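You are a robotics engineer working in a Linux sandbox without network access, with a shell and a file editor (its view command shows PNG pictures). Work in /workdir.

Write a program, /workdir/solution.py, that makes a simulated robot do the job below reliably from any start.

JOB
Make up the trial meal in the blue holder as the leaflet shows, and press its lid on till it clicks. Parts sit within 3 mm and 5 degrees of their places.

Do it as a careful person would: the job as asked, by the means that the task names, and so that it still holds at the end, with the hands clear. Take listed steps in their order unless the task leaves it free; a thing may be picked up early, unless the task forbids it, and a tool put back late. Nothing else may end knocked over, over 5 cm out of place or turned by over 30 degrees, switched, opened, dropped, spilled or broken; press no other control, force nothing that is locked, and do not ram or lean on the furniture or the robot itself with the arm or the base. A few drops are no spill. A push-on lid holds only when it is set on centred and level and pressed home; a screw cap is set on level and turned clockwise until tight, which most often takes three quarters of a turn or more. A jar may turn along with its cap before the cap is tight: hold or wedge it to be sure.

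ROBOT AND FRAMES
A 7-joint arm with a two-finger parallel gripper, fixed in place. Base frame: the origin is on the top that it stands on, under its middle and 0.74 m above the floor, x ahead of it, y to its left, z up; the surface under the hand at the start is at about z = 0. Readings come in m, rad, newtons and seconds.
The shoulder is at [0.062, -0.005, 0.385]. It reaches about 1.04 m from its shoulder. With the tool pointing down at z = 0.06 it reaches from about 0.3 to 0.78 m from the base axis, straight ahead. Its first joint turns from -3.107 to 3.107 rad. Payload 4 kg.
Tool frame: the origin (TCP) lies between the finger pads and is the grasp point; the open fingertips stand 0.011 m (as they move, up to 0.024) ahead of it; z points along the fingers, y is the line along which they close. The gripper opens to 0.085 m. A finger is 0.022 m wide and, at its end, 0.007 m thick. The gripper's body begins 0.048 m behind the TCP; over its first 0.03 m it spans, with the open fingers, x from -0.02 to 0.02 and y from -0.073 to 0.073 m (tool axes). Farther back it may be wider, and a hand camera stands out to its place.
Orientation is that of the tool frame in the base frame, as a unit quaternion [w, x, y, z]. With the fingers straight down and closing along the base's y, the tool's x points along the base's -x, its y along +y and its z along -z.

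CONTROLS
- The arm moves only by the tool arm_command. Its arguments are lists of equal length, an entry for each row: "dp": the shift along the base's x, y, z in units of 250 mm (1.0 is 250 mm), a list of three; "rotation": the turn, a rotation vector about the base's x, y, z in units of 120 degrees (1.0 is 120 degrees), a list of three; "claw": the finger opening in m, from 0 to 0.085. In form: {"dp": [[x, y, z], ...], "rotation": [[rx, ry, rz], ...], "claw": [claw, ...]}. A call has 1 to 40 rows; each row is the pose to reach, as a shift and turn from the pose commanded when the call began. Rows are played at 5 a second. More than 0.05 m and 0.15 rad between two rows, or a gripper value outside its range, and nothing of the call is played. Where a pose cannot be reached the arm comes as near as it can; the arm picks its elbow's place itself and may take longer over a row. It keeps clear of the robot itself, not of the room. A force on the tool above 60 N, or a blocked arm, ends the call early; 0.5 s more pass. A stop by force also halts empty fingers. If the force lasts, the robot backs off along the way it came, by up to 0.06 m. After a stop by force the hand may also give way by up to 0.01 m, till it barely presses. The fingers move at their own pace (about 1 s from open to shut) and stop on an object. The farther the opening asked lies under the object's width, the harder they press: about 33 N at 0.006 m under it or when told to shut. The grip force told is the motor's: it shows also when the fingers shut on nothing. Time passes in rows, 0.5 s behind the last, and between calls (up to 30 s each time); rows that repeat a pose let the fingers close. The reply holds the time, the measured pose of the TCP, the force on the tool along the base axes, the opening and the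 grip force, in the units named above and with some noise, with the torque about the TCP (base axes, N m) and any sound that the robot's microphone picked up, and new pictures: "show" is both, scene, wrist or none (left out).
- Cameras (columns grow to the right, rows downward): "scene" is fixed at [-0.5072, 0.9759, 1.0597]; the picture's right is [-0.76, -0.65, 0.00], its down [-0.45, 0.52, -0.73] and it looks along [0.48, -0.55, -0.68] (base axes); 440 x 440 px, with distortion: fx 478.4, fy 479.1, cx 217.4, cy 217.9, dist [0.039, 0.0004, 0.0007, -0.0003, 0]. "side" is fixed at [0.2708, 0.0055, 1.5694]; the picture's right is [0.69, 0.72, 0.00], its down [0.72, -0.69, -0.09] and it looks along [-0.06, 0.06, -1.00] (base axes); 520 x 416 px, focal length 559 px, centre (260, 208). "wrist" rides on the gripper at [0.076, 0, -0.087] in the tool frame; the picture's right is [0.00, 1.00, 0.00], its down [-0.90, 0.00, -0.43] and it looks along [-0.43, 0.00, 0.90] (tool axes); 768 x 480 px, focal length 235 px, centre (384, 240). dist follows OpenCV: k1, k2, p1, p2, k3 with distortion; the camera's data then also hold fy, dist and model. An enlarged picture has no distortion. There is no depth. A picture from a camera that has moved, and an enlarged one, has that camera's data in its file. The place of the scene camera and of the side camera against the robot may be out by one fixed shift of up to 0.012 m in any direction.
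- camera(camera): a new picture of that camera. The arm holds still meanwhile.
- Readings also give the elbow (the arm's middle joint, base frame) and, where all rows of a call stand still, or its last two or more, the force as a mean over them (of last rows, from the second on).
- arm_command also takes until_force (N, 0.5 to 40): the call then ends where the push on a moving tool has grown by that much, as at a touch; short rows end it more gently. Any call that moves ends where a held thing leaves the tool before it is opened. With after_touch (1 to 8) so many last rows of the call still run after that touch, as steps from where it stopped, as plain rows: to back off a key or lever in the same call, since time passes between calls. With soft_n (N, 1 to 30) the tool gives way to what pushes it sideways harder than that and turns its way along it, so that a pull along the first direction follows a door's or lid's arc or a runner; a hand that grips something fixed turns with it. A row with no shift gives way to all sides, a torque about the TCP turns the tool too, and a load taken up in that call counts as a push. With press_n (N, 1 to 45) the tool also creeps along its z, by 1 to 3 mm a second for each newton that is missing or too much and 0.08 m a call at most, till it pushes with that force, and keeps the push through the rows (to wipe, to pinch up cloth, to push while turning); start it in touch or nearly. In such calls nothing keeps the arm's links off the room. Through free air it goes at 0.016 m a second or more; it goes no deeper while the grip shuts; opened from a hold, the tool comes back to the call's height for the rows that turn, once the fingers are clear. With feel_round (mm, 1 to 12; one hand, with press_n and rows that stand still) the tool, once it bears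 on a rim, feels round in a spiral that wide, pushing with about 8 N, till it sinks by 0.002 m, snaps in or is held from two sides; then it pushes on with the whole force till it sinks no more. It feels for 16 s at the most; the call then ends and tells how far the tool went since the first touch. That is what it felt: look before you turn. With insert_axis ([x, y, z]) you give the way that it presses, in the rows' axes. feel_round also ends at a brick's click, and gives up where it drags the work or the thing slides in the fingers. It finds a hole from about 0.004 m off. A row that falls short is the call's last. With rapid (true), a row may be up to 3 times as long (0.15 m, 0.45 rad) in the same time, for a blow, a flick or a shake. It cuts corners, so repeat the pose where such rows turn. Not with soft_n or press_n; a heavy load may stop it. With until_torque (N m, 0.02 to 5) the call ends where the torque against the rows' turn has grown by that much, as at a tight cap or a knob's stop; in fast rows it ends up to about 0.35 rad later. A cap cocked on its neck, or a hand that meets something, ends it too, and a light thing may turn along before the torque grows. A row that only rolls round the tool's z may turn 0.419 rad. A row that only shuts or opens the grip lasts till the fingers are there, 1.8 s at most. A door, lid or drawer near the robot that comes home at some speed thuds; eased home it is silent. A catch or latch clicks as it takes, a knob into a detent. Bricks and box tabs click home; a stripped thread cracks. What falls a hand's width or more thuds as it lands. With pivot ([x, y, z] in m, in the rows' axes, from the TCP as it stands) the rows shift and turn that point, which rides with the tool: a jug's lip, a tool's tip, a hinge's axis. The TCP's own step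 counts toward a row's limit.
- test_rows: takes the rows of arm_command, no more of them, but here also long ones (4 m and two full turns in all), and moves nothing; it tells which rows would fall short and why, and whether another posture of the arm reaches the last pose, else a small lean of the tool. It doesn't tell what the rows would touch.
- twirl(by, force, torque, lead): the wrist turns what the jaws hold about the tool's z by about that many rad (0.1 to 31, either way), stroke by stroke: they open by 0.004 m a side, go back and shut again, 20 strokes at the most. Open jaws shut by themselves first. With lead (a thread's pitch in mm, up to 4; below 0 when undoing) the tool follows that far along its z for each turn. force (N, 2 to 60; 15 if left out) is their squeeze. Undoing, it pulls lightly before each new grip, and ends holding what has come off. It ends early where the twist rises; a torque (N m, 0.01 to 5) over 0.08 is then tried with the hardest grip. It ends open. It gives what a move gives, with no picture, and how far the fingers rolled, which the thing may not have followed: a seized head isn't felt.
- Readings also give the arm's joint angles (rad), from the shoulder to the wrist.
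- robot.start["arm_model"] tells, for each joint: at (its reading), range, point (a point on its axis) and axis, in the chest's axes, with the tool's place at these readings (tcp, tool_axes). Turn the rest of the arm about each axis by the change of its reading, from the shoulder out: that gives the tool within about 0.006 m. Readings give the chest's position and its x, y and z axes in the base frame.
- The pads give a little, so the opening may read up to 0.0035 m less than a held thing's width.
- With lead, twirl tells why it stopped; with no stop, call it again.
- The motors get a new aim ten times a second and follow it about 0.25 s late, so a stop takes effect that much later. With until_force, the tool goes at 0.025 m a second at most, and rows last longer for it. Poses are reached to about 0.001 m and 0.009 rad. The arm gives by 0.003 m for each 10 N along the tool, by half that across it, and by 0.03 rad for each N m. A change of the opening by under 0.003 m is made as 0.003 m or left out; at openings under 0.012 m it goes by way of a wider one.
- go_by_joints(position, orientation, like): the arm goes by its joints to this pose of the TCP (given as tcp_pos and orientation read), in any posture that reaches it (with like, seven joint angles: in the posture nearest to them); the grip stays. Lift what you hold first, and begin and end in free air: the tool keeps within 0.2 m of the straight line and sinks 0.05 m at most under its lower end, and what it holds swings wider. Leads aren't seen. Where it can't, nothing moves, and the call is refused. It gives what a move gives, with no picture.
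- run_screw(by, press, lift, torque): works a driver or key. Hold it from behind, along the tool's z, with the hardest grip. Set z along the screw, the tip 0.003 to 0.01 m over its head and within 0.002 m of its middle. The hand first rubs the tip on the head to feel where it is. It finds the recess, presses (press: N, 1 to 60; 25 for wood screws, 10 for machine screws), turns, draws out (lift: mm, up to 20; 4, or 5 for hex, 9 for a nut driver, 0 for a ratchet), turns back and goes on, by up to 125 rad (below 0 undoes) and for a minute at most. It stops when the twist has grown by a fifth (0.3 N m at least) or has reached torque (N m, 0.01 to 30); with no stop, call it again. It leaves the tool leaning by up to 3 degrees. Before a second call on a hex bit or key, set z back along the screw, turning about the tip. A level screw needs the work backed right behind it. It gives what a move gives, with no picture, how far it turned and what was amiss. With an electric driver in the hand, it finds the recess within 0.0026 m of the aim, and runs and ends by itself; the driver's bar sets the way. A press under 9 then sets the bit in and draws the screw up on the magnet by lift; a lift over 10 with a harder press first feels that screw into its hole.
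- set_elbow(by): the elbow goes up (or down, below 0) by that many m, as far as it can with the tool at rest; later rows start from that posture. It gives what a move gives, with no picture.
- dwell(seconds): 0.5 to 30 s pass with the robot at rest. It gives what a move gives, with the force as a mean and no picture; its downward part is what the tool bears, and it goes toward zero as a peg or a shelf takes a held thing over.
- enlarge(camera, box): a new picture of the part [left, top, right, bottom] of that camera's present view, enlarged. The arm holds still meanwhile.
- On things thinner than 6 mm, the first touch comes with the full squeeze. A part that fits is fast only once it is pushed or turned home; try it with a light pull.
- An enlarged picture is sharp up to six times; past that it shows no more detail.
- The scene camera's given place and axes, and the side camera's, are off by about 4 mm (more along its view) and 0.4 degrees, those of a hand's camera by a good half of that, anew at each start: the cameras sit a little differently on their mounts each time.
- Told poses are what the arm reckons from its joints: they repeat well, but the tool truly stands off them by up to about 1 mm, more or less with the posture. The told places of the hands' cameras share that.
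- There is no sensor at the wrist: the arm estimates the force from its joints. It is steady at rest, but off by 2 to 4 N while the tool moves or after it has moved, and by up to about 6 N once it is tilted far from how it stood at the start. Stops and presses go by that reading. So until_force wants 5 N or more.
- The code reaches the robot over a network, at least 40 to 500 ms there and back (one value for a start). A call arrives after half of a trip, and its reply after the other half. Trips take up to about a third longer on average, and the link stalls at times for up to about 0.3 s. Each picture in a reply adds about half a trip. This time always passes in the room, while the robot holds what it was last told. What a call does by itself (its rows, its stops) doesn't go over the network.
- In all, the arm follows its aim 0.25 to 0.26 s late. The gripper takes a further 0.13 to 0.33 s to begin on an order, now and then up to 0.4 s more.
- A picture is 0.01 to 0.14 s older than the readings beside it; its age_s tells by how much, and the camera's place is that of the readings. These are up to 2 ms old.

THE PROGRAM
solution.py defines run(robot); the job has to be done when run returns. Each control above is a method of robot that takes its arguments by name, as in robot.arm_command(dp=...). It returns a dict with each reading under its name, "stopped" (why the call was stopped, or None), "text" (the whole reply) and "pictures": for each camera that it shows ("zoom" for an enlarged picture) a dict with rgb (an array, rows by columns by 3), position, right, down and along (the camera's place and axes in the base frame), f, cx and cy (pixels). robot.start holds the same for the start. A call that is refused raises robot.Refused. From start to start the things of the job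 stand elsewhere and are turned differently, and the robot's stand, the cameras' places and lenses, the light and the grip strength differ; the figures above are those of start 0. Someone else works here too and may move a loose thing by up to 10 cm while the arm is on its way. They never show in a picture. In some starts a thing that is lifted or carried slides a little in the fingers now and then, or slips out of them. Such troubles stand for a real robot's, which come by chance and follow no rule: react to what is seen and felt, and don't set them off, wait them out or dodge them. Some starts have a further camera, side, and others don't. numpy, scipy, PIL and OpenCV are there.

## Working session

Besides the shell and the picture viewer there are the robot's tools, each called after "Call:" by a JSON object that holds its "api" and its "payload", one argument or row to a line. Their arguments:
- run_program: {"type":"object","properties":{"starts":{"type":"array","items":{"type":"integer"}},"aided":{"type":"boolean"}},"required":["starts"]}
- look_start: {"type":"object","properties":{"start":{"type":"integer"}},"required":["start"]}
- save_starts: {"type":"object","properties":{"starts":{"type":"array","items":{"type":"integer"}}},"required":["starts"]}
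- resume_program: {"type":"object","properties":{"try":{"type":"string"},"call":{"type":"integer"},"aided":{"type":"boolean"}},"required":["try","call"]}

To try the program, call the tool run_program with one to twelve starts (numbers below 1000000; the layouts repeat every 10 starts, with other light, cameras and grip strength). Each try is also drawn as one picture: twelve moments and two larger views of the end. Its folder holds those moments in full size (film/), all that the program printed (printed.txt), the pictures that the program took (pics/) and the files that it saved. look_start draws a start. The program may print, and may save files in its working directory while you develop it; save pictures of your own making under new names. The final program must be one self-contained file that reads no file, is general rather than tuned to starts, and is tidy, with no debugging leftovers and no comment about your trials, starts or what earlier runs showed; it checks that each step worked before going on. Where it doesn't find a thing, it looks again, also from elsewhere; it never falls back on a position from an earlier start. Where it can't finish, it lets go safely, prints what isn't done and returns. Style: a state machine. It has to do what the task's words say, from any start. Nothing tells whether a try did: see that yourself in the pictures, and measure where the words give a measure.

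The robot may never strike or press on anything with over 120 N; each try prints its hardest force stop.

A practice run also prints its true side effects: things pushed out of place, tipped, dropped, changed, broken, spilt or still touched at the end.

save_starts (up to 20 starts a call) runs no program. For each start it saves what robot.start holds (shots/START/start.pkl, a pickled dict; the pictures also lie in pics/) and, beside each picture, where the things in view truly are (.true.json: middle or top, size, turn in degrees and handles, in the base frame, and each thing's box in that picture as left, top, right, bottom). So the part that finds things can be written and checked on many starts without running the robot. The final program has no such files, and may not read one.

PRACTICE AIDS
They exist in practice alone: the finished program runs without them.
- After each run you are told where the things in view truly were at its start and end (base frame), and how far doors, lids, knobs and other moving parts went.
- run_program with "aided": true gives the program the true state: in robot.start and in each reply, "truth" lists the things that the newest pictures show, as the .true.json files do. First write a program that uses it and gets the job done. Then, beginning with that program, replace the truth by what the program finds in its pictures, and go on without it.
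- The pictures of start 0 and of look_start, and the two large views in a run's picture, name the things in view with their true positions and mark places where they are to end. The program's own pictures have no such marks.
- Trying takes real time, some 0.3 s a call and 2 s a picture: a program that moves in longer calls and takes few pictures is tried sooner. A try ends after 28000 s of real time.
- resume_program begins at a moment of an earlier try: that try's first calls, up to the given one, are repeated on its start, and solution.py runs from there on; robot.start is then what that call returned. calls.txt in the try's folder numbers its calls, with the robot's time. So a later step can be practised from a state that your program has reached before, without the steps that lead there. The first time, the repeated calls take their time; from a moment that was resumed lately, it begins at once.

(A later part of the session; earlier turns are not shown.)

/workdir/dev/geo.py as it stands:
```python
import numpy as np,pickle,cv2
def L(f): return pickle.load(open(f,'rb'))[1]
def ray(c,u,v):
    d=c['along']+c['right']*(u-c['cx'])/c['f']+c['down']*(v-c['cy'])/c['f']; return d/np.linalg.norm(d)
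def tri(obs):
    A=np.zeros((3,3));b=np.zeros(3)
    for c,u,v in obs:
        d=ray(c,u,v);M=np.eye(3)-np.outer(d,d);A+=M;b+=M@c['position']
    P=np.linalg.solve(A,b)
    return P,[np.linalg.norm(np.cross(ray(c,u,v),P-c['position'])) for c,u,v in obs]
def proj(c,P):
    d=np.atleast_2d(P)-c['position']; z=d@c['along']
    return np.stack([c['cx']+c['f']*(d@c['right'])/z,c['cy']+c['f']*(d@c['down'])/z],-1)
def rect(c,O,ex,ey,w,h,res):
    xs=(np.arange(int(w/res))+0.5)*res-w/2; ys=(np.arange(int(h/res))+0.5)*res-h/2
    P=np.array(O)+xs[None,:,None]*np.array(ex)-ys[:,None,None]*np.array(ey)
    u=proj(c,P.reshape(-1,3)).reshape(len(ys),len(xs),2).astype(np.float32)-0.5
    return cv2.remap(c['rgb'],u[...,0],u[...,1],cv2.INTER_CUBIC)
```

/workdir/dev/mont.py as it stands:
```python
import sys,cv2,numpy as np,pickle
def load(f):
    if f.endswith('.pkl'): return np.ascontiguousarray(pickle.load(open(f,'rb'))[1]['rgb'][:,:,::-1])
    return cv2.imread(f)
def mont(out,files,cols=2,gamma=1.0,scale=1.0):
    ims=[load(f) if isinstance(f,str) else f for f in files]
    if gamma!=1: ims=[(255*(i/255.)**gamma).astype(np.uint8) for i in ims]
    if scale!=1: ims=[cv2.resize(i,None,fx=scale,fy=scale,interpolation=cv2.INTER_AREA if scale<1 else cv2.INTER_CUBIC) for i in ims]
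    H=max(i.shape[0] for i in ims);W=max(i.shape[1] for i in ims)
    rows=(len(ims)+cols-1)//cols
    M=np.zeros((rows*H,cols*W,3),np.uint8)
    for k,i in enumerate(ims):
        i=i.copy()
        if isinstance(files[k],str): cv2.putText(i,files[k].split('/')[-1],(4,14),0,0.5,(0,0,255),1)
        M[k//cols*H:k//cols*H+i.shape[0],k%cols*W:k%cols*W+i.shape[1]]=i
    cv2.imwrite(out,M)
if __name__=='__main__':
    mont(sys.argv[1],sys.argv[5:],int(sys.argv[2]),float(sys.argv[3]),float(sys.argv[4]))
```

View /workdir/v/a.png

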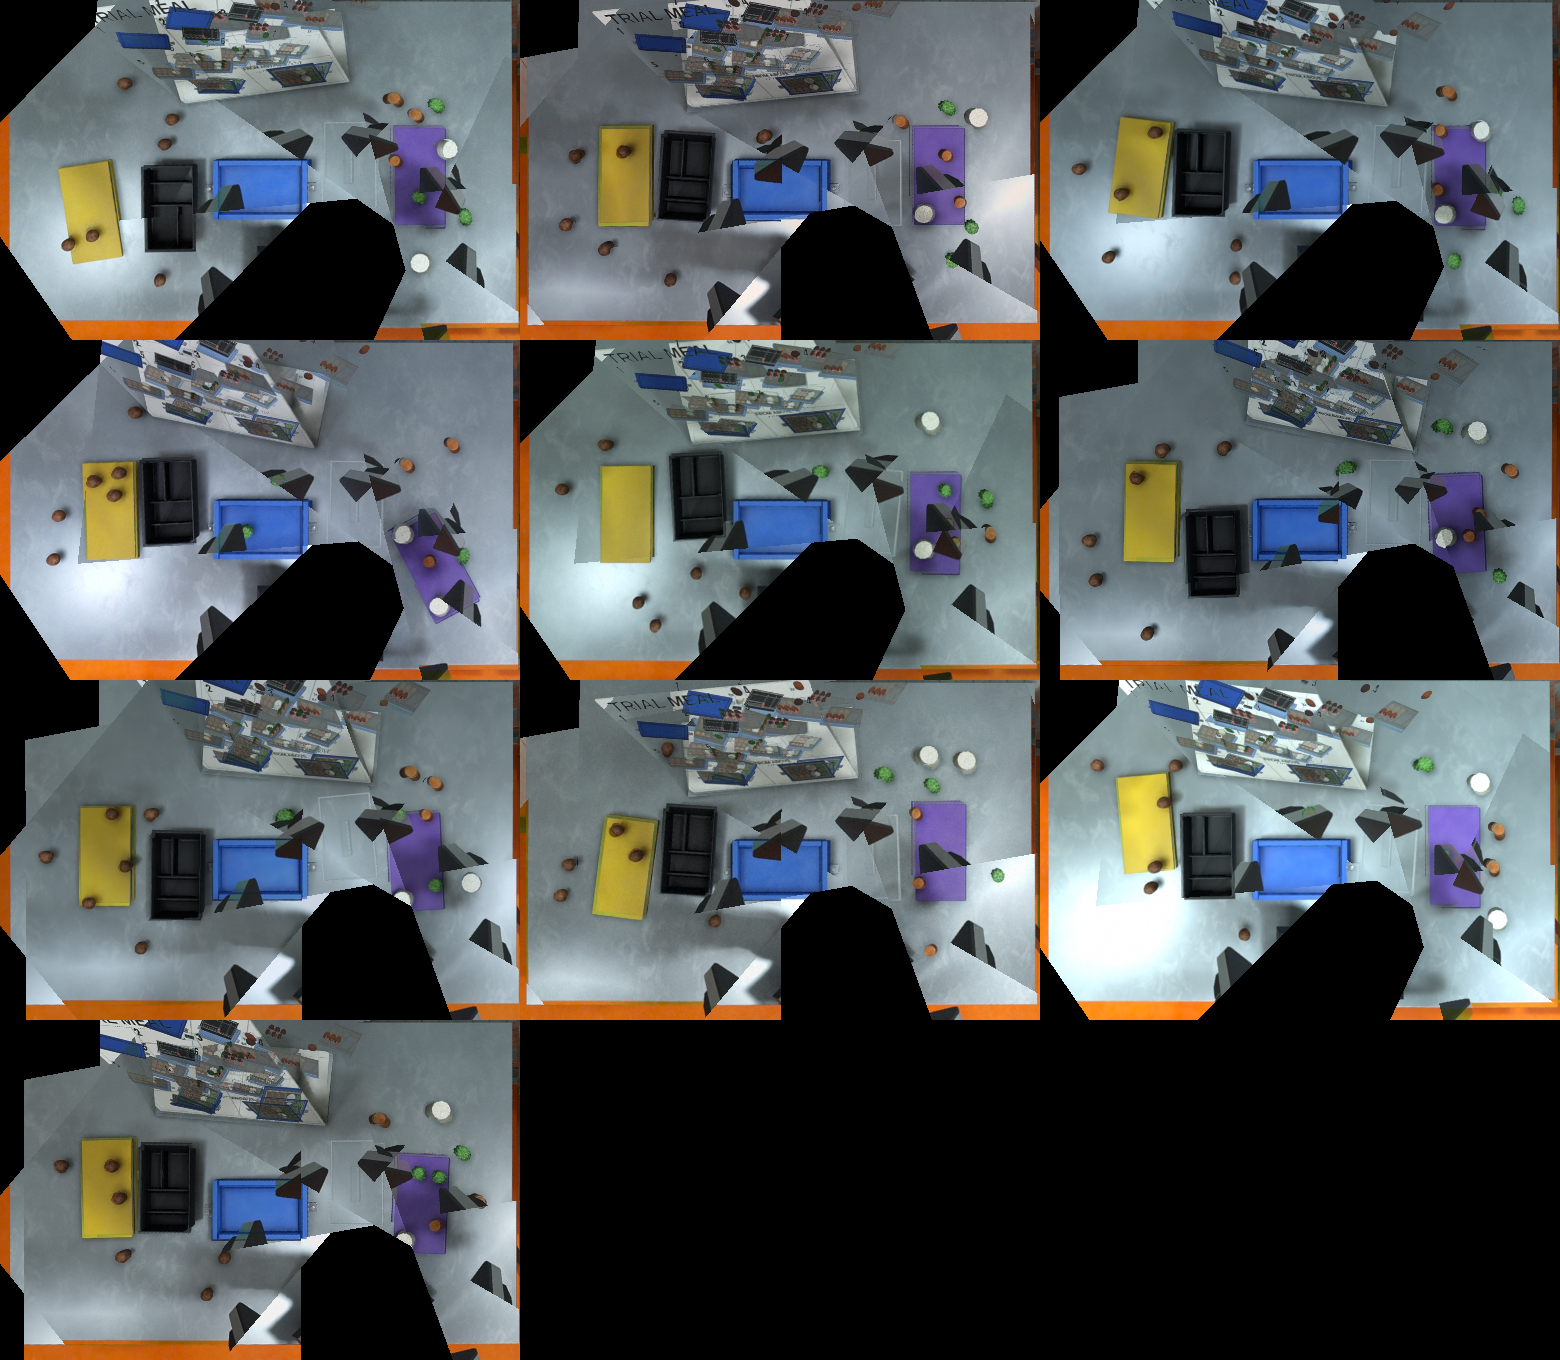

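View /workdir/v/b.png

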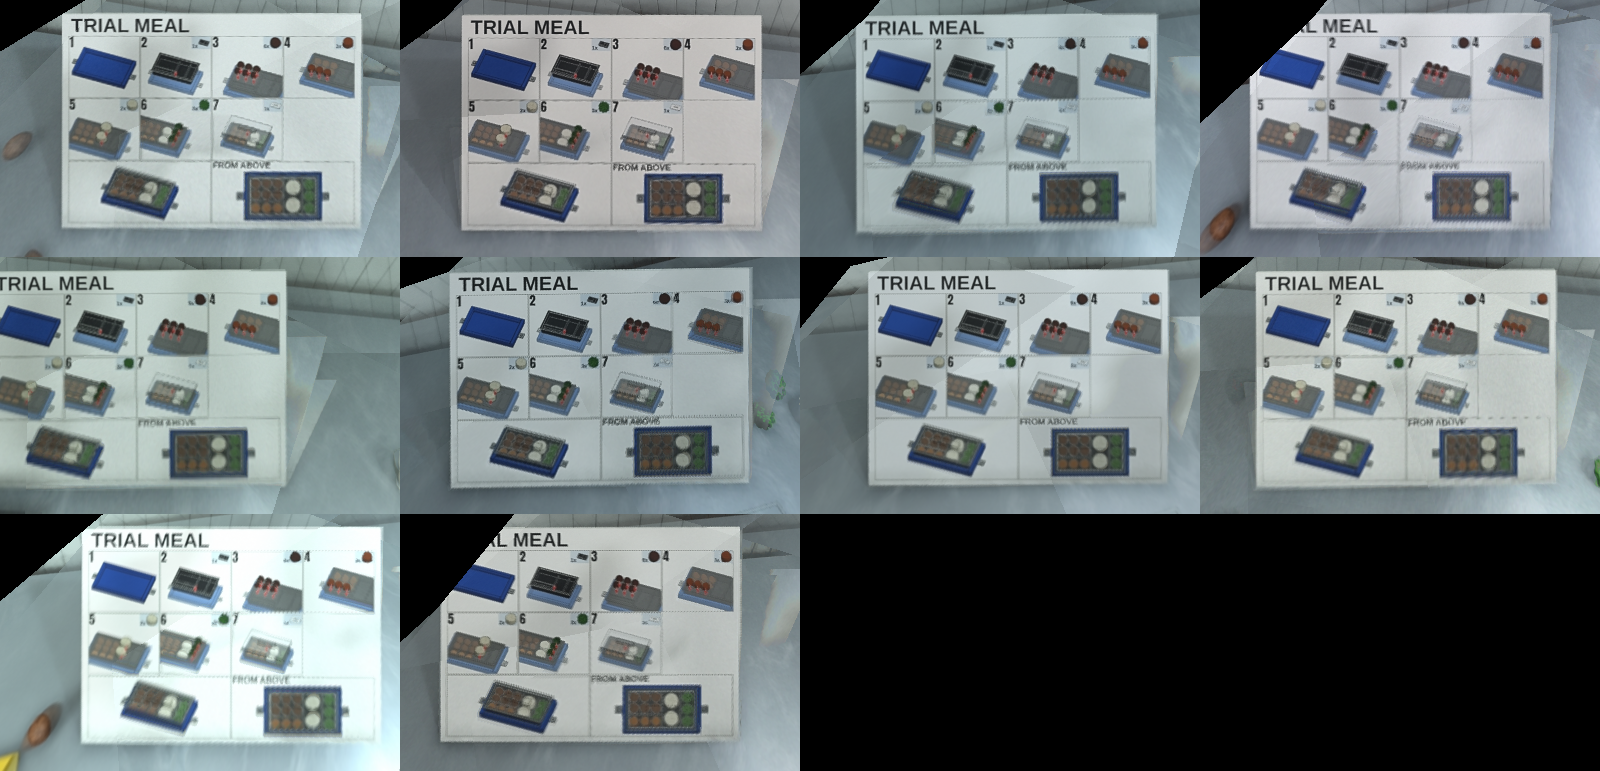

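```bash
cd /workdir; ls; ls dev; cat dev/explib.py; cat dev/p0.py
```

```text
dev
pics
runs
shots
solution.py
start0
v
c1.py
cal.pkl
explib.py
geo.py
m1.py
m2.py
mont.py
p0.py
s1.py
top.py
import numpy as np, cv2, pickle
from scipy.spatial.transform import Rotation as Rot
def quat2R(q): return Rot.from_quat([q[1],q[2],q[3],q[0]]).as_matrix()
def down(yaw, tilt=0.0):
    # camera side points to -(cos yaw, sin yaw); tilt>0 swings the fingers forward
    return Rot.from_euler('z',yaw).as_matrix() @ Rot.from_euler('y',-tilt).as_matrix() @ np.diag([-1.,1,-1])
class Arm:
    def __init__(s,robot):
        s.r=robot; s.last=robot.start; s.p=np.array(s.last['tcp_pos']); s.R=quat2R(s.last['orientation']); s.claw=0.085; s.log=[]
    def go(s,p=None,R=None,claw=None,step=0.04,rstep=0.13,hold=1,**kw):
        p=s.p if p is None else np.array(p,float); R=s.R if R is None else R
        if claw is not None: s.claw=claw
        while True:
            d=p-s.p; rv=Rot.from_matrix(R@s.R.T).as_rotvec()
            n=int(max(1,np.ceil(np.linalg.norm(d)/step),np.ceil(np.linalg.norm(rv)/rstep)))
            m=min(n,40-hold)
            fr=[(i+1)/n for i in range(m)]+([1.0]*hold if m==n else [])
            o=s.r.arm_command(dp=[(d*f/0.25).tolist() for f in fr],rotation=[(rv*f/np.radians(120)).tolist() for f in fr],claw=[s.claw]*len(fr),**kw)
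            s.last=o
            if o['stopped']:
                s.p=np.array(o['tcp_pos']); s.R=quat2R(o['orientation']); print('STOP',o['text']); return o
            s.p=s.p+d*fr[-1]; s.R=Rot.from_rotvec(rv*fr[-1]).as_matrix()@s.R
            if m==n: break
        err=np.array(o['tcp_pos'])-s.p
        print('at',np.round(s.p,4),'err mm',np.round(err*1000,1),'rot',np.round(np.degrees(Rot.from_matrix(quat2R(o['orientation'])@s.R.T).as_rotvec()),2),'q',o['joint angles'],'F',o['wrist_force'],'w',o['gripper_width'],o['grip_force'],'t',o['time_s'])
        return o
    def snap(s,name,cam='wrist',box=None):
        o=s.r.camera(camera=cam) if box is None else s.r.enlarge(camera=cam,box=box)
        p=list(o['pictures'].values())[0]
        s.log.append((name,p,{k:v for k,v in o.items() if k!='pictures'}))
        pickle.dump(s.log[-1],open(name+'.pkl','wb'))
        return p
def project(c,P):
    d=np.atleast_2d(P)-c['position']; z=d@c['along']
    return np.stack([c['cx']+c['f']*(d@c['right'])/z,c['cy']+c['f']*(d@c['down'])/z],1)
def wcam(p,R):
    return dict(position=p+R@np.array([0.076,0,-0.087]),right=R@np.array([0,1.,0]),down=R@np.array([-0.9027,0,-0.4302]),along=R@np.array([-0.4302,0,0.9027]),f=235.2,cx=384.,cy=240.)
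def zbox(c,ctr,r):
    ctr=np.array(ctr); r=np.array(r)*np.ones(3)
    P=np.array([ctr+r*np.array([i,j,k]) for i in(-1,1) for j in (-1,1) for k in (-1,1)])
    u=project(c,P); lo=u.min(0); hi=u.max(0); W,H=(768,480) if 'rgb' not in c else c['rgb'].shape[1::-1]
    return [int(max(0,lo[0])),int(max(0,lo[1])),int(min(W,hi[0])),int(min(H,hi[1]))]
def zoom(a,name,ctr,r):
    return a.snap(name,box=zbox(wcam(a.p,a.R),ctr,r))
class Kin:
    def __init__(s,start):
        m=start['arm_model']; s.q0=np.array(m['at']); s.lim=np.array(m['range'])
        C=np.array(start['chest axes']).T; o=np.array(start['chest position'])
        s.pt=np.array(m['point'])@C.T+o; s.ax=np.array(m['axis'])@C.T; s.ax/=np.linalg.norm(s.ax,axis=1)[:,None]
        s.tcp=np.array(start['tcp_pos']); s.R0=quat2R(start['orientation'])
    def fk(s,q):
        R=np.eye(3);t=np.zeros(3);P=[];A=[]
        for i in range(7):
            P.append(R@s.pt[i]+t);A.append(R@s.ax[i])
            r=Rot.from_rotvec(s.ax[i]*(q[i]-s.q0[i])).as_matrix()
            t=t+R@(s.pt[i]-r@s.pt[i]);R=R@r
        return R@s.tcp+t,R@s.R0,np.array(P),np.array(A)
    def ik(s,p,R):
        w=p-R[:,2]*0.3095-s.pt[1]*[1,0,1]
        q=np.array([np.arctan2(w[1],w[0]),0.6,0,1.5,0,1.0,0.])
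        _,R1,_,_=s.fk(q); d=R1.T@R; q[6]=-np.arctan2(d[1,0],d[0,0])
        for it in range(60):
            p1,R1,P,A=s.fk(q)
            e=np.r_[p-p1,Rot.from_matrix(R@R1.T).as_rotvec()*0.3]
            if np.linalg.norm(e)<1e-4: break
            J=np.vstack([np.cross(A,p1-P).T,A.T*0.3]); J[:,2]=0
            dq=J.T@np.linalg.solve(J@J.T+1e-4*np.eye(6),e); q=q+dq*min(1,0.5/np.abs(dq).max())
        q=(q+np.pi)%(2*np.pi)-np.pi
        return q,np.linalg.norm(e)<1e-3 and np.all(q>s.lim[:,0]) and np.all(q<s.lim[:,1])
def R2quat(R):
    x,y,z,w=Rot.from_matrix(R).as_quat(); return [w,x,y,z]
def jgo(a,p,R):
    if not hasattr(a,'k'): a.k=Kin(a.r.start)
    p=np.array(p,float); q,ok=a.k.ik(p,R)
    t0=a.last['time_s']
    try: o=a.r.go_by_joints(position=p.tolist(),orientation=R2quat(R),like=q.tolist())
    except a.r.Refused as e:
        print('REFUSED',p,q.round(2),ok,e); return None
    a.last=o; a.p=p; a.R=R
    print('jgo',p,ok,q.round(2),o['joint angles'],'err',np.round((np.array(o['tcp_pos'])-p)*1000,1),np.round(np.degrees(Rot.from_matrix(quat2R(o['orientation'])@R.T).as_rotvec()),2),'dt',round(o['time_s']-t0,1),o['stopped'])
    return o
def pose(h,t=0.0): return Rot.from_euler('z',h).as_matrix()@Rot.from_euler('y',t).as_matrix()@np.diag([1.,-1,-1])
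def tip(w): return 0.024-0.05715+np.sqrt(0.05715**2-(w/2-0.006)**2)
def truth(a,name,near=None):
    T=[t for t in a.last['truth'] if name in t['name']]
    if near is None: return T
    return min(T,key=lambda t:np.linalg.norm(np.array(t['centre'])[:2]-np.array(near)[:2]))
def arc(a,p,h,t,h0=None):
    # cylindrical interpolation about the arm's axis
    ax=np.array([0.06,0,0]); p=np.array(p,float); p0=a.p.copy()
    az0=np.arctan2(p0[1],p0[0]-0.06); az1=np.arctan2(p[1],p[0]-0.06); r0=np.hypot(p0[1],p0[0]-0.06); r1=np.hypot(p[1],p[0]-0.06)
    h0=np.arctan2(a.R[0,1],-a.R[1,1]); t0=np.arcsin(-a.R[2,0])
    w=lambda x:(x+np.pi)%(2*np.pi)-np.pi
    g0=w(h0-az0); g1=w(h-az1)
    n=int(max(abs(az1-az0)*max(r0,r1)/0.025+abs(r1-r0)/0.03+abs(p[2]-p0[2])/0.03,abs(az1+g1-az0-g0)/0.12+abs(t-t0)/0.12))+1
    rows=[]
    for i in range(1,n+1):
        f=i/n; az=az0+f*(az1-az0); r=r0+f*(r1-r0)
        rows.append((np.array([0.06+r*np.cos(az),r*np.sin(az),p0[2]+f*(p[2]-p0[2])]),pose(az+g0+f*(g1-g0),t0+f*(t-t0))))
    rows.append(rows[-1])
    for k in range(0,len(rows),20):
        ch=rows[k:k+20]
        o=a.r.arm_command(dp=[((q-a.p)/0.25).tolist() for q,_ in ch],rotation=[(Rot.from_matrix(R@a.R.T).as_rotvec()/np.radians(120)).tolist() for _,R in ch],claw=[a.claw]*len(ch))
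        a.p,a.R=ch[-1]; a.last=o
        if o['stopped']: print('STOP',o['text']); a.p=np.array(o['tcp_pos']); a.R=quat2R(o['orientation']); return
    err=np.array(o['tcp_pos'])-a.p
    print('arc',np.round(a.p,4),'err mm',np.round(err*1000,1),'q',o['joint angles'],'w',o['gripper_width'],'t',o['time_s'])
import sys,re,pickle,json; sys.path.insert(0,'dev')
import numpy as np,cv2
from scipy.spatial.transform import Rotation
from scipy.optimize import least_squares
from scipy.ndimage import gaussian_filter1d
from geo import L
np.set_printoptions(precision=2,suppress=True,linewidth=200)
CAMERA_AXES=np.array([[0,1,0],[-0.9027,0,-0.4302],[-0.4302,0,0.9027]]); CAMERA_AT=np.array([0.0757,0,-0.087])
def turn(a): c,s=np.cos(a),np.sin(a); return np.array([[c,-s,0],[s,c,0],[0,0,1.]])
class View:
    def __init__(s,p,shift=0,e=np.zeros(6)):
        s.rgb=p['rgb']; s.f=p['f']; s.c=np.array([p['cx'],p['cy']])
        s.A0=Rotation.from_matrix(np.array([p['right'],p['down'],p['along']])).as_matrix(); s.P0=np.array(p['position'])-shift
        s.R=s.A0.T@CAMERA_AXES; s.tcp=s.P0-s.R@CAMERA_AT; s.remount(e)
    def remount(s,e): s.axes=Rotation.from_rotvec(e[3:]).as_matrix()@s.A0; s.place=s.P0+e[:3]@s.A0
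    def pixels(s,P): d=(P-s.place)@s.axes.T; return s.c+s.f*d[...,:2]/d[...,2:]
    def rays(s,px): d=(px-s.c)/s.f; return np.concatenate([d,np.ones_like(d[...,:1])],-1)@s.axes
    def onz(s,px,z): d=s.rays(px); return s.place+d*((z-s.place[2])/d[...,2])[...,None]
    def sample(s,im,P):
        u=(s.pixels(P)-0.5).astype(np.float32); sh=u.shape[:-1]; u=u.reshape(-1,sh[-1],2)
        o=cv2.remap(im,u[...,0],u[...,1],cv2.INTER_LINEAR,borderMode=cv2.BORDER_CONSTANT,borderValue=(np.nan,)*3); return o.reshape(sh+im.shape[2:])
def edges(v,sig,pose,profile,reach):
    # profile rows: half length, half width, z
    x,y,a=pose[:3]; T=turn(a); c=np.array([x,y,0]); out=[]
    cam=(v.place-c)@T; prof=np.array(profile)
    for ax in (0,1):
        for sg in (-1,1):
            k=np.argmax((prof[:,ax]-sg*cam[ax])/(cam[2]-prof[:,2])); h=prof[k,ax]; z=prof[k,2]; l=prof[k,1-ax]-0.012
            t=np.linspace(-l,l,int(l/0.004)); s=np.linspace(-reach,reach,61)
            P=np.zeros((len(t),5,61,3)); P[...,ax]=sg*(h+s); P[...,1-ax]=t[:,None,None]+np.linspace(-0.003,0.003,5)[:,None]; P[...,2]=z
            W=P@T.T+c; g=-np.gradient(v.sample(sig,W).mean(1),axis=1); g=gaussian_filter1d(g,max(1,0.0003/(s[1]-s[0])),axis=1)
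            ok=np.isfinite(g).all(1); g=np.nan_to_num(g); i=np.clip(g.argmax(1),1,59); n=np.arange(len(t))
            a0,a1,a2=g[n,i-1],g[n,i],g[n,i+1]; f=np.clip(0.5*(a0-a2)/np.minimum(a0-2*a1+a2,-1e-9),-1,1)
            Q=W[n,2,i]+f[:,None]*(W[n,2,i+1]-W[n,2,i]); ok&=a1>0.25*np.median(a1)
            out.append((v.pixels(Q[ok]),ax,sg,k,z))
    return out
def resid(v,E,pose,profile):
    T=turn(pose[2]); c=np.array([pose[0],pose[1],0]); r=[]
    for px,ax,sg,k,z in E: r.append(sg*((v.onz(px,profile[k][2])-c)@T)[:,ax]-profile[k][ax])
    return np.concatenate(r)
def blue(v): f=v.rgb.astype(np.float32); return f[...,2]-0.5*(f[...,0]+f[...,1])
def dark(v): return -np.log(v.rgb.max(2).astype(np.float32)+20)
def shift_of(s):
    lines=[l for l in open(f'runs/010_start{s}/printed.txt') if l.startswith('at')]; D=[]
    for i,n in zip([1,2,3,7,8,9,10,11,12],['holder0','holder1','holder2','lid0','lid1','lid2','tray0','tray1','tray2']):
        m=re.match(r'at \[(.*?)\] err mm \[(.*?)\]',lines[i]); p=np.array(m[1].split(),float)+np.array(m[2].split(),float)/1000
        D.append(View(L(f'runs/010_start{s}/{n}.pkl')).tcp-p)
    return np.mean(D,0)
def truth_of(s):
    T={}
    import glob
    for f in glob.glob(f'shots/{s%10}/pics/*.true.json'):
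        for t in json.load(open(f))['things']: T[(t['name'],tuple(t['centre']))]=t
    return list(T.values())
def fingers(p):
    g=p['rgb'].astype(np.float32); b=g[...,2]
    top=np.gradient(cv2.GaussianBlur(b,(0,0),1),axis=0)[:,340:420].mean(1); r=np.argmin(top[280:400])+280
    d=np.gradient(cv2.GaussianBlur(b,(0,0),1),axis=1)[r+15:r+40].mean(0)
    l=np.argmin(d[250:340])+250; rr=np.argmax(d[400:480])+400
    return np.array([(l+rr)/2+0.5,r+0.5]),rr-l
```

```bash
cd /workdir; cat dev/c1.py; cat dev/s1.py; cat dev/geo.py; cat solution.py | tail -80
```

```text
from p0 import *
out={}
for s in range(20,30):
    sh=shift_of(s); V=[View(L(f'runs/010_start{s}/holder{k}.pkl'),sh) for k in range(3)]
    h=[l for l in open(f'runs/010_start{s}/printed.txt') if l.startswith('holder')][0].split()
    x,y,w,hh,an=map(float,h[1:]); pose=np.array([x,y,np.radians(an+(0 if w>hh else 90))])
    q=np.r_[pose,np.zeros(6),0,0,0]
    prof=lambda q:[(0.118+q[9],0.074+q[10],0.023+q[11]),(0.118+q[9],0.074+q[10],0.0)]
    for reach in (0.02,0.008,0.003,0.002):
        E=[edges(v,blue(v),q[:3],prof(q),reach) for v in V]
        def fun(q):
            for v in V: v.remount(q[3:9])
            return np.r_[np.concatenate([resid(v,e,q,prof(q)) for v,e in zip(V,E)])/0.0005,q[3:6]/0.0025,q[6:9]/0.005,q[9:11]/0.001,q[11]/0.00001]
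        r=least_squares(fun,q,loss='cauchy' if reach<0.01 else 'soft_l1',x_scale=0.001); q=r.x; fun(q)
    res=r.fun[:-9]*0.5
    p=L(f'runs/010_start{s}/fing0.pkl'); v=View(p,sh,q[3:9]); px,wd=fingers(p); d=v.rays(px)@v.R; c=(v.place-v.tcp)@v.R; F=c+d*(0.024-c[2])/d[2]
    print(s,q[:2]*1000,np.degrees(q[2]).round(2),'mount',q[3:6]*1000,np.degrees(q[6:9]),'dims',q[9:]*1000,'mad',np.median(abs(res)).round(2),'finger',F*1000,px,wd)
    out[s]=(sh,q)
pickle.dump(out,open('dev/cal.pkl','wb'))
from p0 import *
from mont import mont
import itertools,time
cal=pickle.load(open('dev/cal.pkl','rb'))
def grid(c,ex,ey,w,h,res):
    xs=(np.arange(int(w/res))+0.5)*res-w/2; ys=(np.arange(int(h/res))+0.5)*res-h/2
    return c+xs[None,:,None]*ex-ys[:,None,None]*ey
def meet(pa,da,pb,db):
    n=np.cross(da,db); nn=(n*n).sum(-1); t=(np.cross(pb-pa,db)*n).sum(-1)/nn
    return pa+da*t[...,None], abs(((pb-pa)*n).sum(-1))/np.sqrt(nn)
ims=[];ims2=[]
for s in range(20,30):
    sh,q=cal[s]; V=[View(L(f'runs/010_start{s}/sur{k}.pkl'),sh,q[3:9]) for k in range(1,6)]
    T=turn(q[2]); 
    if T[:2,1]@(q[:2]-[0.06,0])<0: T=turn(q[2]+np.pi)
    c=np.array([q[0],q[1],0]); t0=time.time()
    sift=cv2.SIFT_create(); F=[]
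    G=grid(c+T[:,1]*0.33+[0,0,0.13],T[:,0],T[:,1],0.9,0.6,0.0012)
    for v in V:
        im=np.nan_to_num(v.sample(v.rgb.astype(np.float32).mean(2),G)).astype(np.uint8); k,d=sift.detectAndCompute(im,None)
        if len(k)>1: 
            px=np.array([p.pt for p in k]).round().astype(int); F.append((v,G[px[:,1],px[:,0]]-v.place,d))
    P=[]
    for (va,ra,da),(vb,rb,db) in itertools.combinations(F,2):
        m=[a for a,b in cv2.BFMatcher().knnMatch(da,db,k=2) if a.distance<0.85*b.distance]
        if not m: continue
        X,gap=meet(va.place,ra[[i.queryIdx for i in m]],vb.place,rb[[i.trainIdx for i in m]])
        P.append(X[(gap<0.003)&(X[:,2]>0.02)&(X[:,2]<0.3)])
    P=np.vstack(P); best=None
    for a in np.radians(np.arange(-40,40,1.0)):
        B=T@turn(a); d=(P-c)@B[:,1]-P[:,2]*np.tan(np.radians(30)); n=(abs(d[:,None]-d)<0.004).sum(1); i=n.argmax()
        if best is None or n[i]>best[0]: best=(n[i],a,d[i],abs(d-d[i])<0.005)
    n,a,d,inl=best; B=T@turn(a); u=(P[inl]-c)@B[:,0]; Q=P[inl]; nn=np.linalg.svd(Q-Q.mean(0))[2][2]
    print(s,len(P),n,np.degrees(a).round(),round(d,3),u.min().round(3),u.max().round(3),'lean',np.degrees(np.arcsin(abs(nn[2]))).round(1),round(time.time()-t0,2))
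    up=B[:,1]*0.5+np.array([0,0,0.866]); Gb=grid(c+B[:,1]*d+B[:,0]*(u.min()+u.max())/2+up*0.15,B[:,0],up,0.56,0.36,0.0014)
    ims2.append(np.nan_to_num(np.nanmedian([v.sample(v.rgb.astype(np.float32),Gb) for v in V[:4]],0))[:,:,::-1].astype(np.uint8))
    G=grid(c+T[:,1]*0.05+[0,0,0.025],T[:,0],T[:,1],1.3,0.85,0.0025)
    S=np.array([v.sample(v.rgb.astype(np.float32),G) for v in V]); ims.append(np.nan_to_num(np.nanmin(S,0))[:,:,::-1].astype(np.uint8))
mont('v/a.png',ims,3); mont('v/b.png',ims2,4)
import numpy as np,pickle,cv2
def L(f): return pickle.load(open(f,'rb'))[1]
def ray(c,u,v):
    d=c['along']+c['right']*(u-c['cx'])/c['f']+c['down']*(v-c['cy'])/c['f']; return d/np.linalg.norm(d)
def tri(obs):
    A=np.zeros((3,3));b=np.zeros(3)
    for c,u,v in obs:
        d=ray(c,u,v);M=np.eye(3)-np.outer(d,d);A+=M;b+=M@c['position']
    P=np.linalg.solve(A,b)
    return P,[np.linalg.norm(np.cross(ray(c,u,v),P-c['position'])) for c,u,v in obs]
def proj(c,P):
    d=np.atleast_2d(P)-c['position']; z=d@c['along']
    return np.stack([c['cx']+c['f']*(d@c['right'])/z,c['cy']+c['f']*(d@c['down'])/z],-1)
def rect(c,O,ex,ey,w,h,res):
    xs=(np.arange(int(w/res))+0.5)*res-w/2; ys=(np.arange(int(h/res))+0.5)*res-h/2
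    P=np.array(O)+xs[None,:,None]*np.array(ex)-ys[:,None,None]*np.array(ey)
    u=proj(c,P.reshape(-1,3)).reshape(len(ys),len(xs),2).astype(np.float32)-0.5
    return cv2.remap(c['rgb'],u[...,0],u[...,1],cv2.INTER_CUBIC)
def zbox(c,ctr,r):
    ctr=np.array(ctr); r=np.array(r)*np.ones(3)
    P=np.array([ctr+r*np.array([i,j,k]) for i in(-1,1) for j in (-1,1) for k in (-1,1)])
    u=project(c,P); lo=u.min(0); hi=u.max(0); W,H=(768,480) if 'rgb' not in c else c['rgb'].shape[1::-1]
    return [int(max(0,lo[0])),int(max(0,lo[1])),int(min(W,hi[0])),int(min(H,hi[1]))]
def zoom(a,name,ctr,r):
    return a.snap(name,box=zbox(wcam(a.p,a.R),ctr,r))
class Kin:
    def __init__(s,start):
        m=start['arm_model']; s.q0=np.array(m['at']); s.lim=np.array(m['range'])
        C=np.array(start['chest axes']).T; o=np.array(start['chest position'])
        s.pt=np.array(m['point'])@C.T+o; s.ax=np.array(m['axis'])@C.T; s.ax/=np.linalg.norm(s.ax,axis=1)[:,None]
        s.tcp=np.array(start['tcp_pos']); s.R0=quat2R(start['orientation'])
    def fk(s,q):
        R=np.eye(3);t=np.zeros(3);P=[];A=[]
        for i in range(7):
            P.append(R@s.pt[i]+t);A.append(R@s.ax[i])
            r=Rot.from_rotvec(s.ax[i]*(q[i]-s.q0[i])).as_matrix()
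            t=t+R@(s.pt[i]-r@s.pt[i]);R=R@r
        return R@s.tcp+t,R@s.R0,np.array(P),np.array(A)
    def ik(s,p,R):
        w=p-R[:,2]*0.3095-s.pt[1]*[1,0,1]
        q=np.array([np.arctan2(w[1],w[0]),0.6,0,1.5,0,1.0,0.])
        _,R1,_,_=s.fk(q); d=R1.T@R; q[6]=-np.arctan2(d[1,0],d[0,0])
        for it in range(60):
            p1,R1,P,A=s.fk(q)
            e=np.r_[p-p1,Rot.from_matrix(R@R1.T).as_rotvec()*0.3]
            if np.linalg.norm(e)<1e-4: break
            J=np.vstack([np.cross(A,p1-P).T,A.T*0.3]); J[:,2]=0
            dq=J.T@np.linalg.solve(J@J.T+1e-4*np.eye(6),e); q=q+dq*min(1,0.5/np.abs(dq).max())
        q=(q+np.pi)%(2*np.pi)-np.pi
        return q,np.linalg.norm(e)<1e-3 and np.all(q>s.lim[:,0]) and np.all(q<s.lim[:,1])
def R2quat(R):
    x,y,z,w=Rot.from_matrix(R).as_quat(); return [w,x,y,z]
def jgo(a,p,R):
    if not hasattr(a,'k'): a.k=Kin(a.r.start)
    p=np.array(p,float); q,ok=a.k.ik(p,R)
    t0=a.last['time_s']
    try: o=a.r.go_by_joints(position=p.tolist(),orientation=R2quat(R),like=q.tolist())
    except a.r.Refused as e:
        print('REFUSED',p,q.round(2),ok,e); return None
    a.last=o; a.p=p; a.R=R
    print('jgo',p,ok,q.round(2),o['joint angles'],'err',np.round((np.array(o['tcp_pos'])-p)*1000,1),np.round(np.degrees(Rot.from_matrix(quat2R(o['orientation'])@R.T).as_rotvec()),2),'dt',round(o['time_s']-t0,1),o['stopped'])
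    return o
def pose(h,t=0.0): return Rot.from_euler('z',h).as_matrix()@Rot.from_euler('y',t).as_matrix()@np.diag([1.,-1,-1])
def tip(w): return 0.024-0.05715+np.sqrt(0.05715**2-(w/2-0.006)**2)
def truth(a,name,near=None):
    T=[t for t in a.last['truth'] if name in t['name']]
    if near is None: return T
    return min(T,key=lambda t:np.linalg.norm(np.array(t['centre'])[:2]-np.array(near)[:2]))
def arc(a,p,h,t,h0=None):
    # cylindrical interpolation about the arm's axis
    ax=np.array([0.06,0,0]); p=np.array(p,float); p0=a.p.copy()
    az0=np.arctan2(p0[1],p0[0]-0.06); az1=np.arctan2(p[1],p[0]-0.06); r0=np.hypot(p0[1],p0[0]-0.06); r1=np.hypot(p[1],p[0]-0.06)
    h0=np.arctan2(a.R[0,1],-a.R[1,1]); t0=np.arcsin(-a.R[2,0])
    w=lambda x:(x+np.pi)%(2*np.pi)-np.pi
    g0=w(h0-az0); g1=w(h-az1)
    n=int(max(abs(az1-az0)*max(r0,r1)/0.025+abs(r1-r0)/0.03+abs(p[2]-p0[2])/0.03,abs(az1+g1-az0-g0)/0.12+abs(t-t0)/0.12))+1
    rows=[]
    for i in range(1,n+1):
        f=i/n; az=az0+f*(az1-az0); r=r0+f*(r1-r0)
        rows.append((np.array([0.06+r*np.cos(az),r*np.sin(az),p0[2]+f*(p[2]-p0[2])]),pose(az+g0+f*(g1-g0),t0+f*(t-t0))))
    rows.append(rows[-1])
    for k in range(0,len(rows),20):
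        ch=rows[k:k+20]
        o=a.r.arm_command(dp=[((q-a.p)/0.25).tolist() for q,_ in ch],rotation=[(Rot.from_matrix(R@a.R.T).as_rotvec()/np.radians(120)).tolist() for _,R in ch],claw=[a.claw]*len(ch))
        a.p,a.R=ch[-1]; a.last=o
        if o['stopped']: print('STOP',o['text']); a.p=np.array(o['tcp_pos']); a.R=quat2R(o['orientation']); return
    err=np.array(o['tcp_pos'])-a.p
    print('arc',np.round(a.p,4),'err mm',np.round(err*1000,1),'q',o['joint angles'],'w',o['gripper_width'],'t',o['time_s'])
def run(robot):
    a=Arm(robot); a.claw=0.0
    import sys; sys.stdout=open('log.txt','w',buffering=1)
    for F in (14,18,22,26,30,35,40):
        o=a.go(a.p-[0,0,0.03],step=0.003,until_force=F); print('PRESS',F,o['tcp_pos'],o['wrist_force'],[k for k in o.keys()][12:],[(t['centre'],t['tilt']) for t in truth(a,'lid')+truth(a,'tray')])
        if 'click' in o['text']: print({k:v for k,v in o.items() if k not in('truth','pictures','text')}); break
    o=a.go(a.p+[0,0,0.012],step=0.003); print('PULL',o['wrist_force'],[(t['centre'],t['tilt']) for t in truth(a,'lid')+truth(a,'tray')])
    o=a.go(a.p-[0,0,0.02],step=0.003,until_force=6)
    a.go(claw=0.04,hold=2); a.go(a.p+[0,0,0.08],step=0.02)
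    sys.stdout=sys.__stdout__
```

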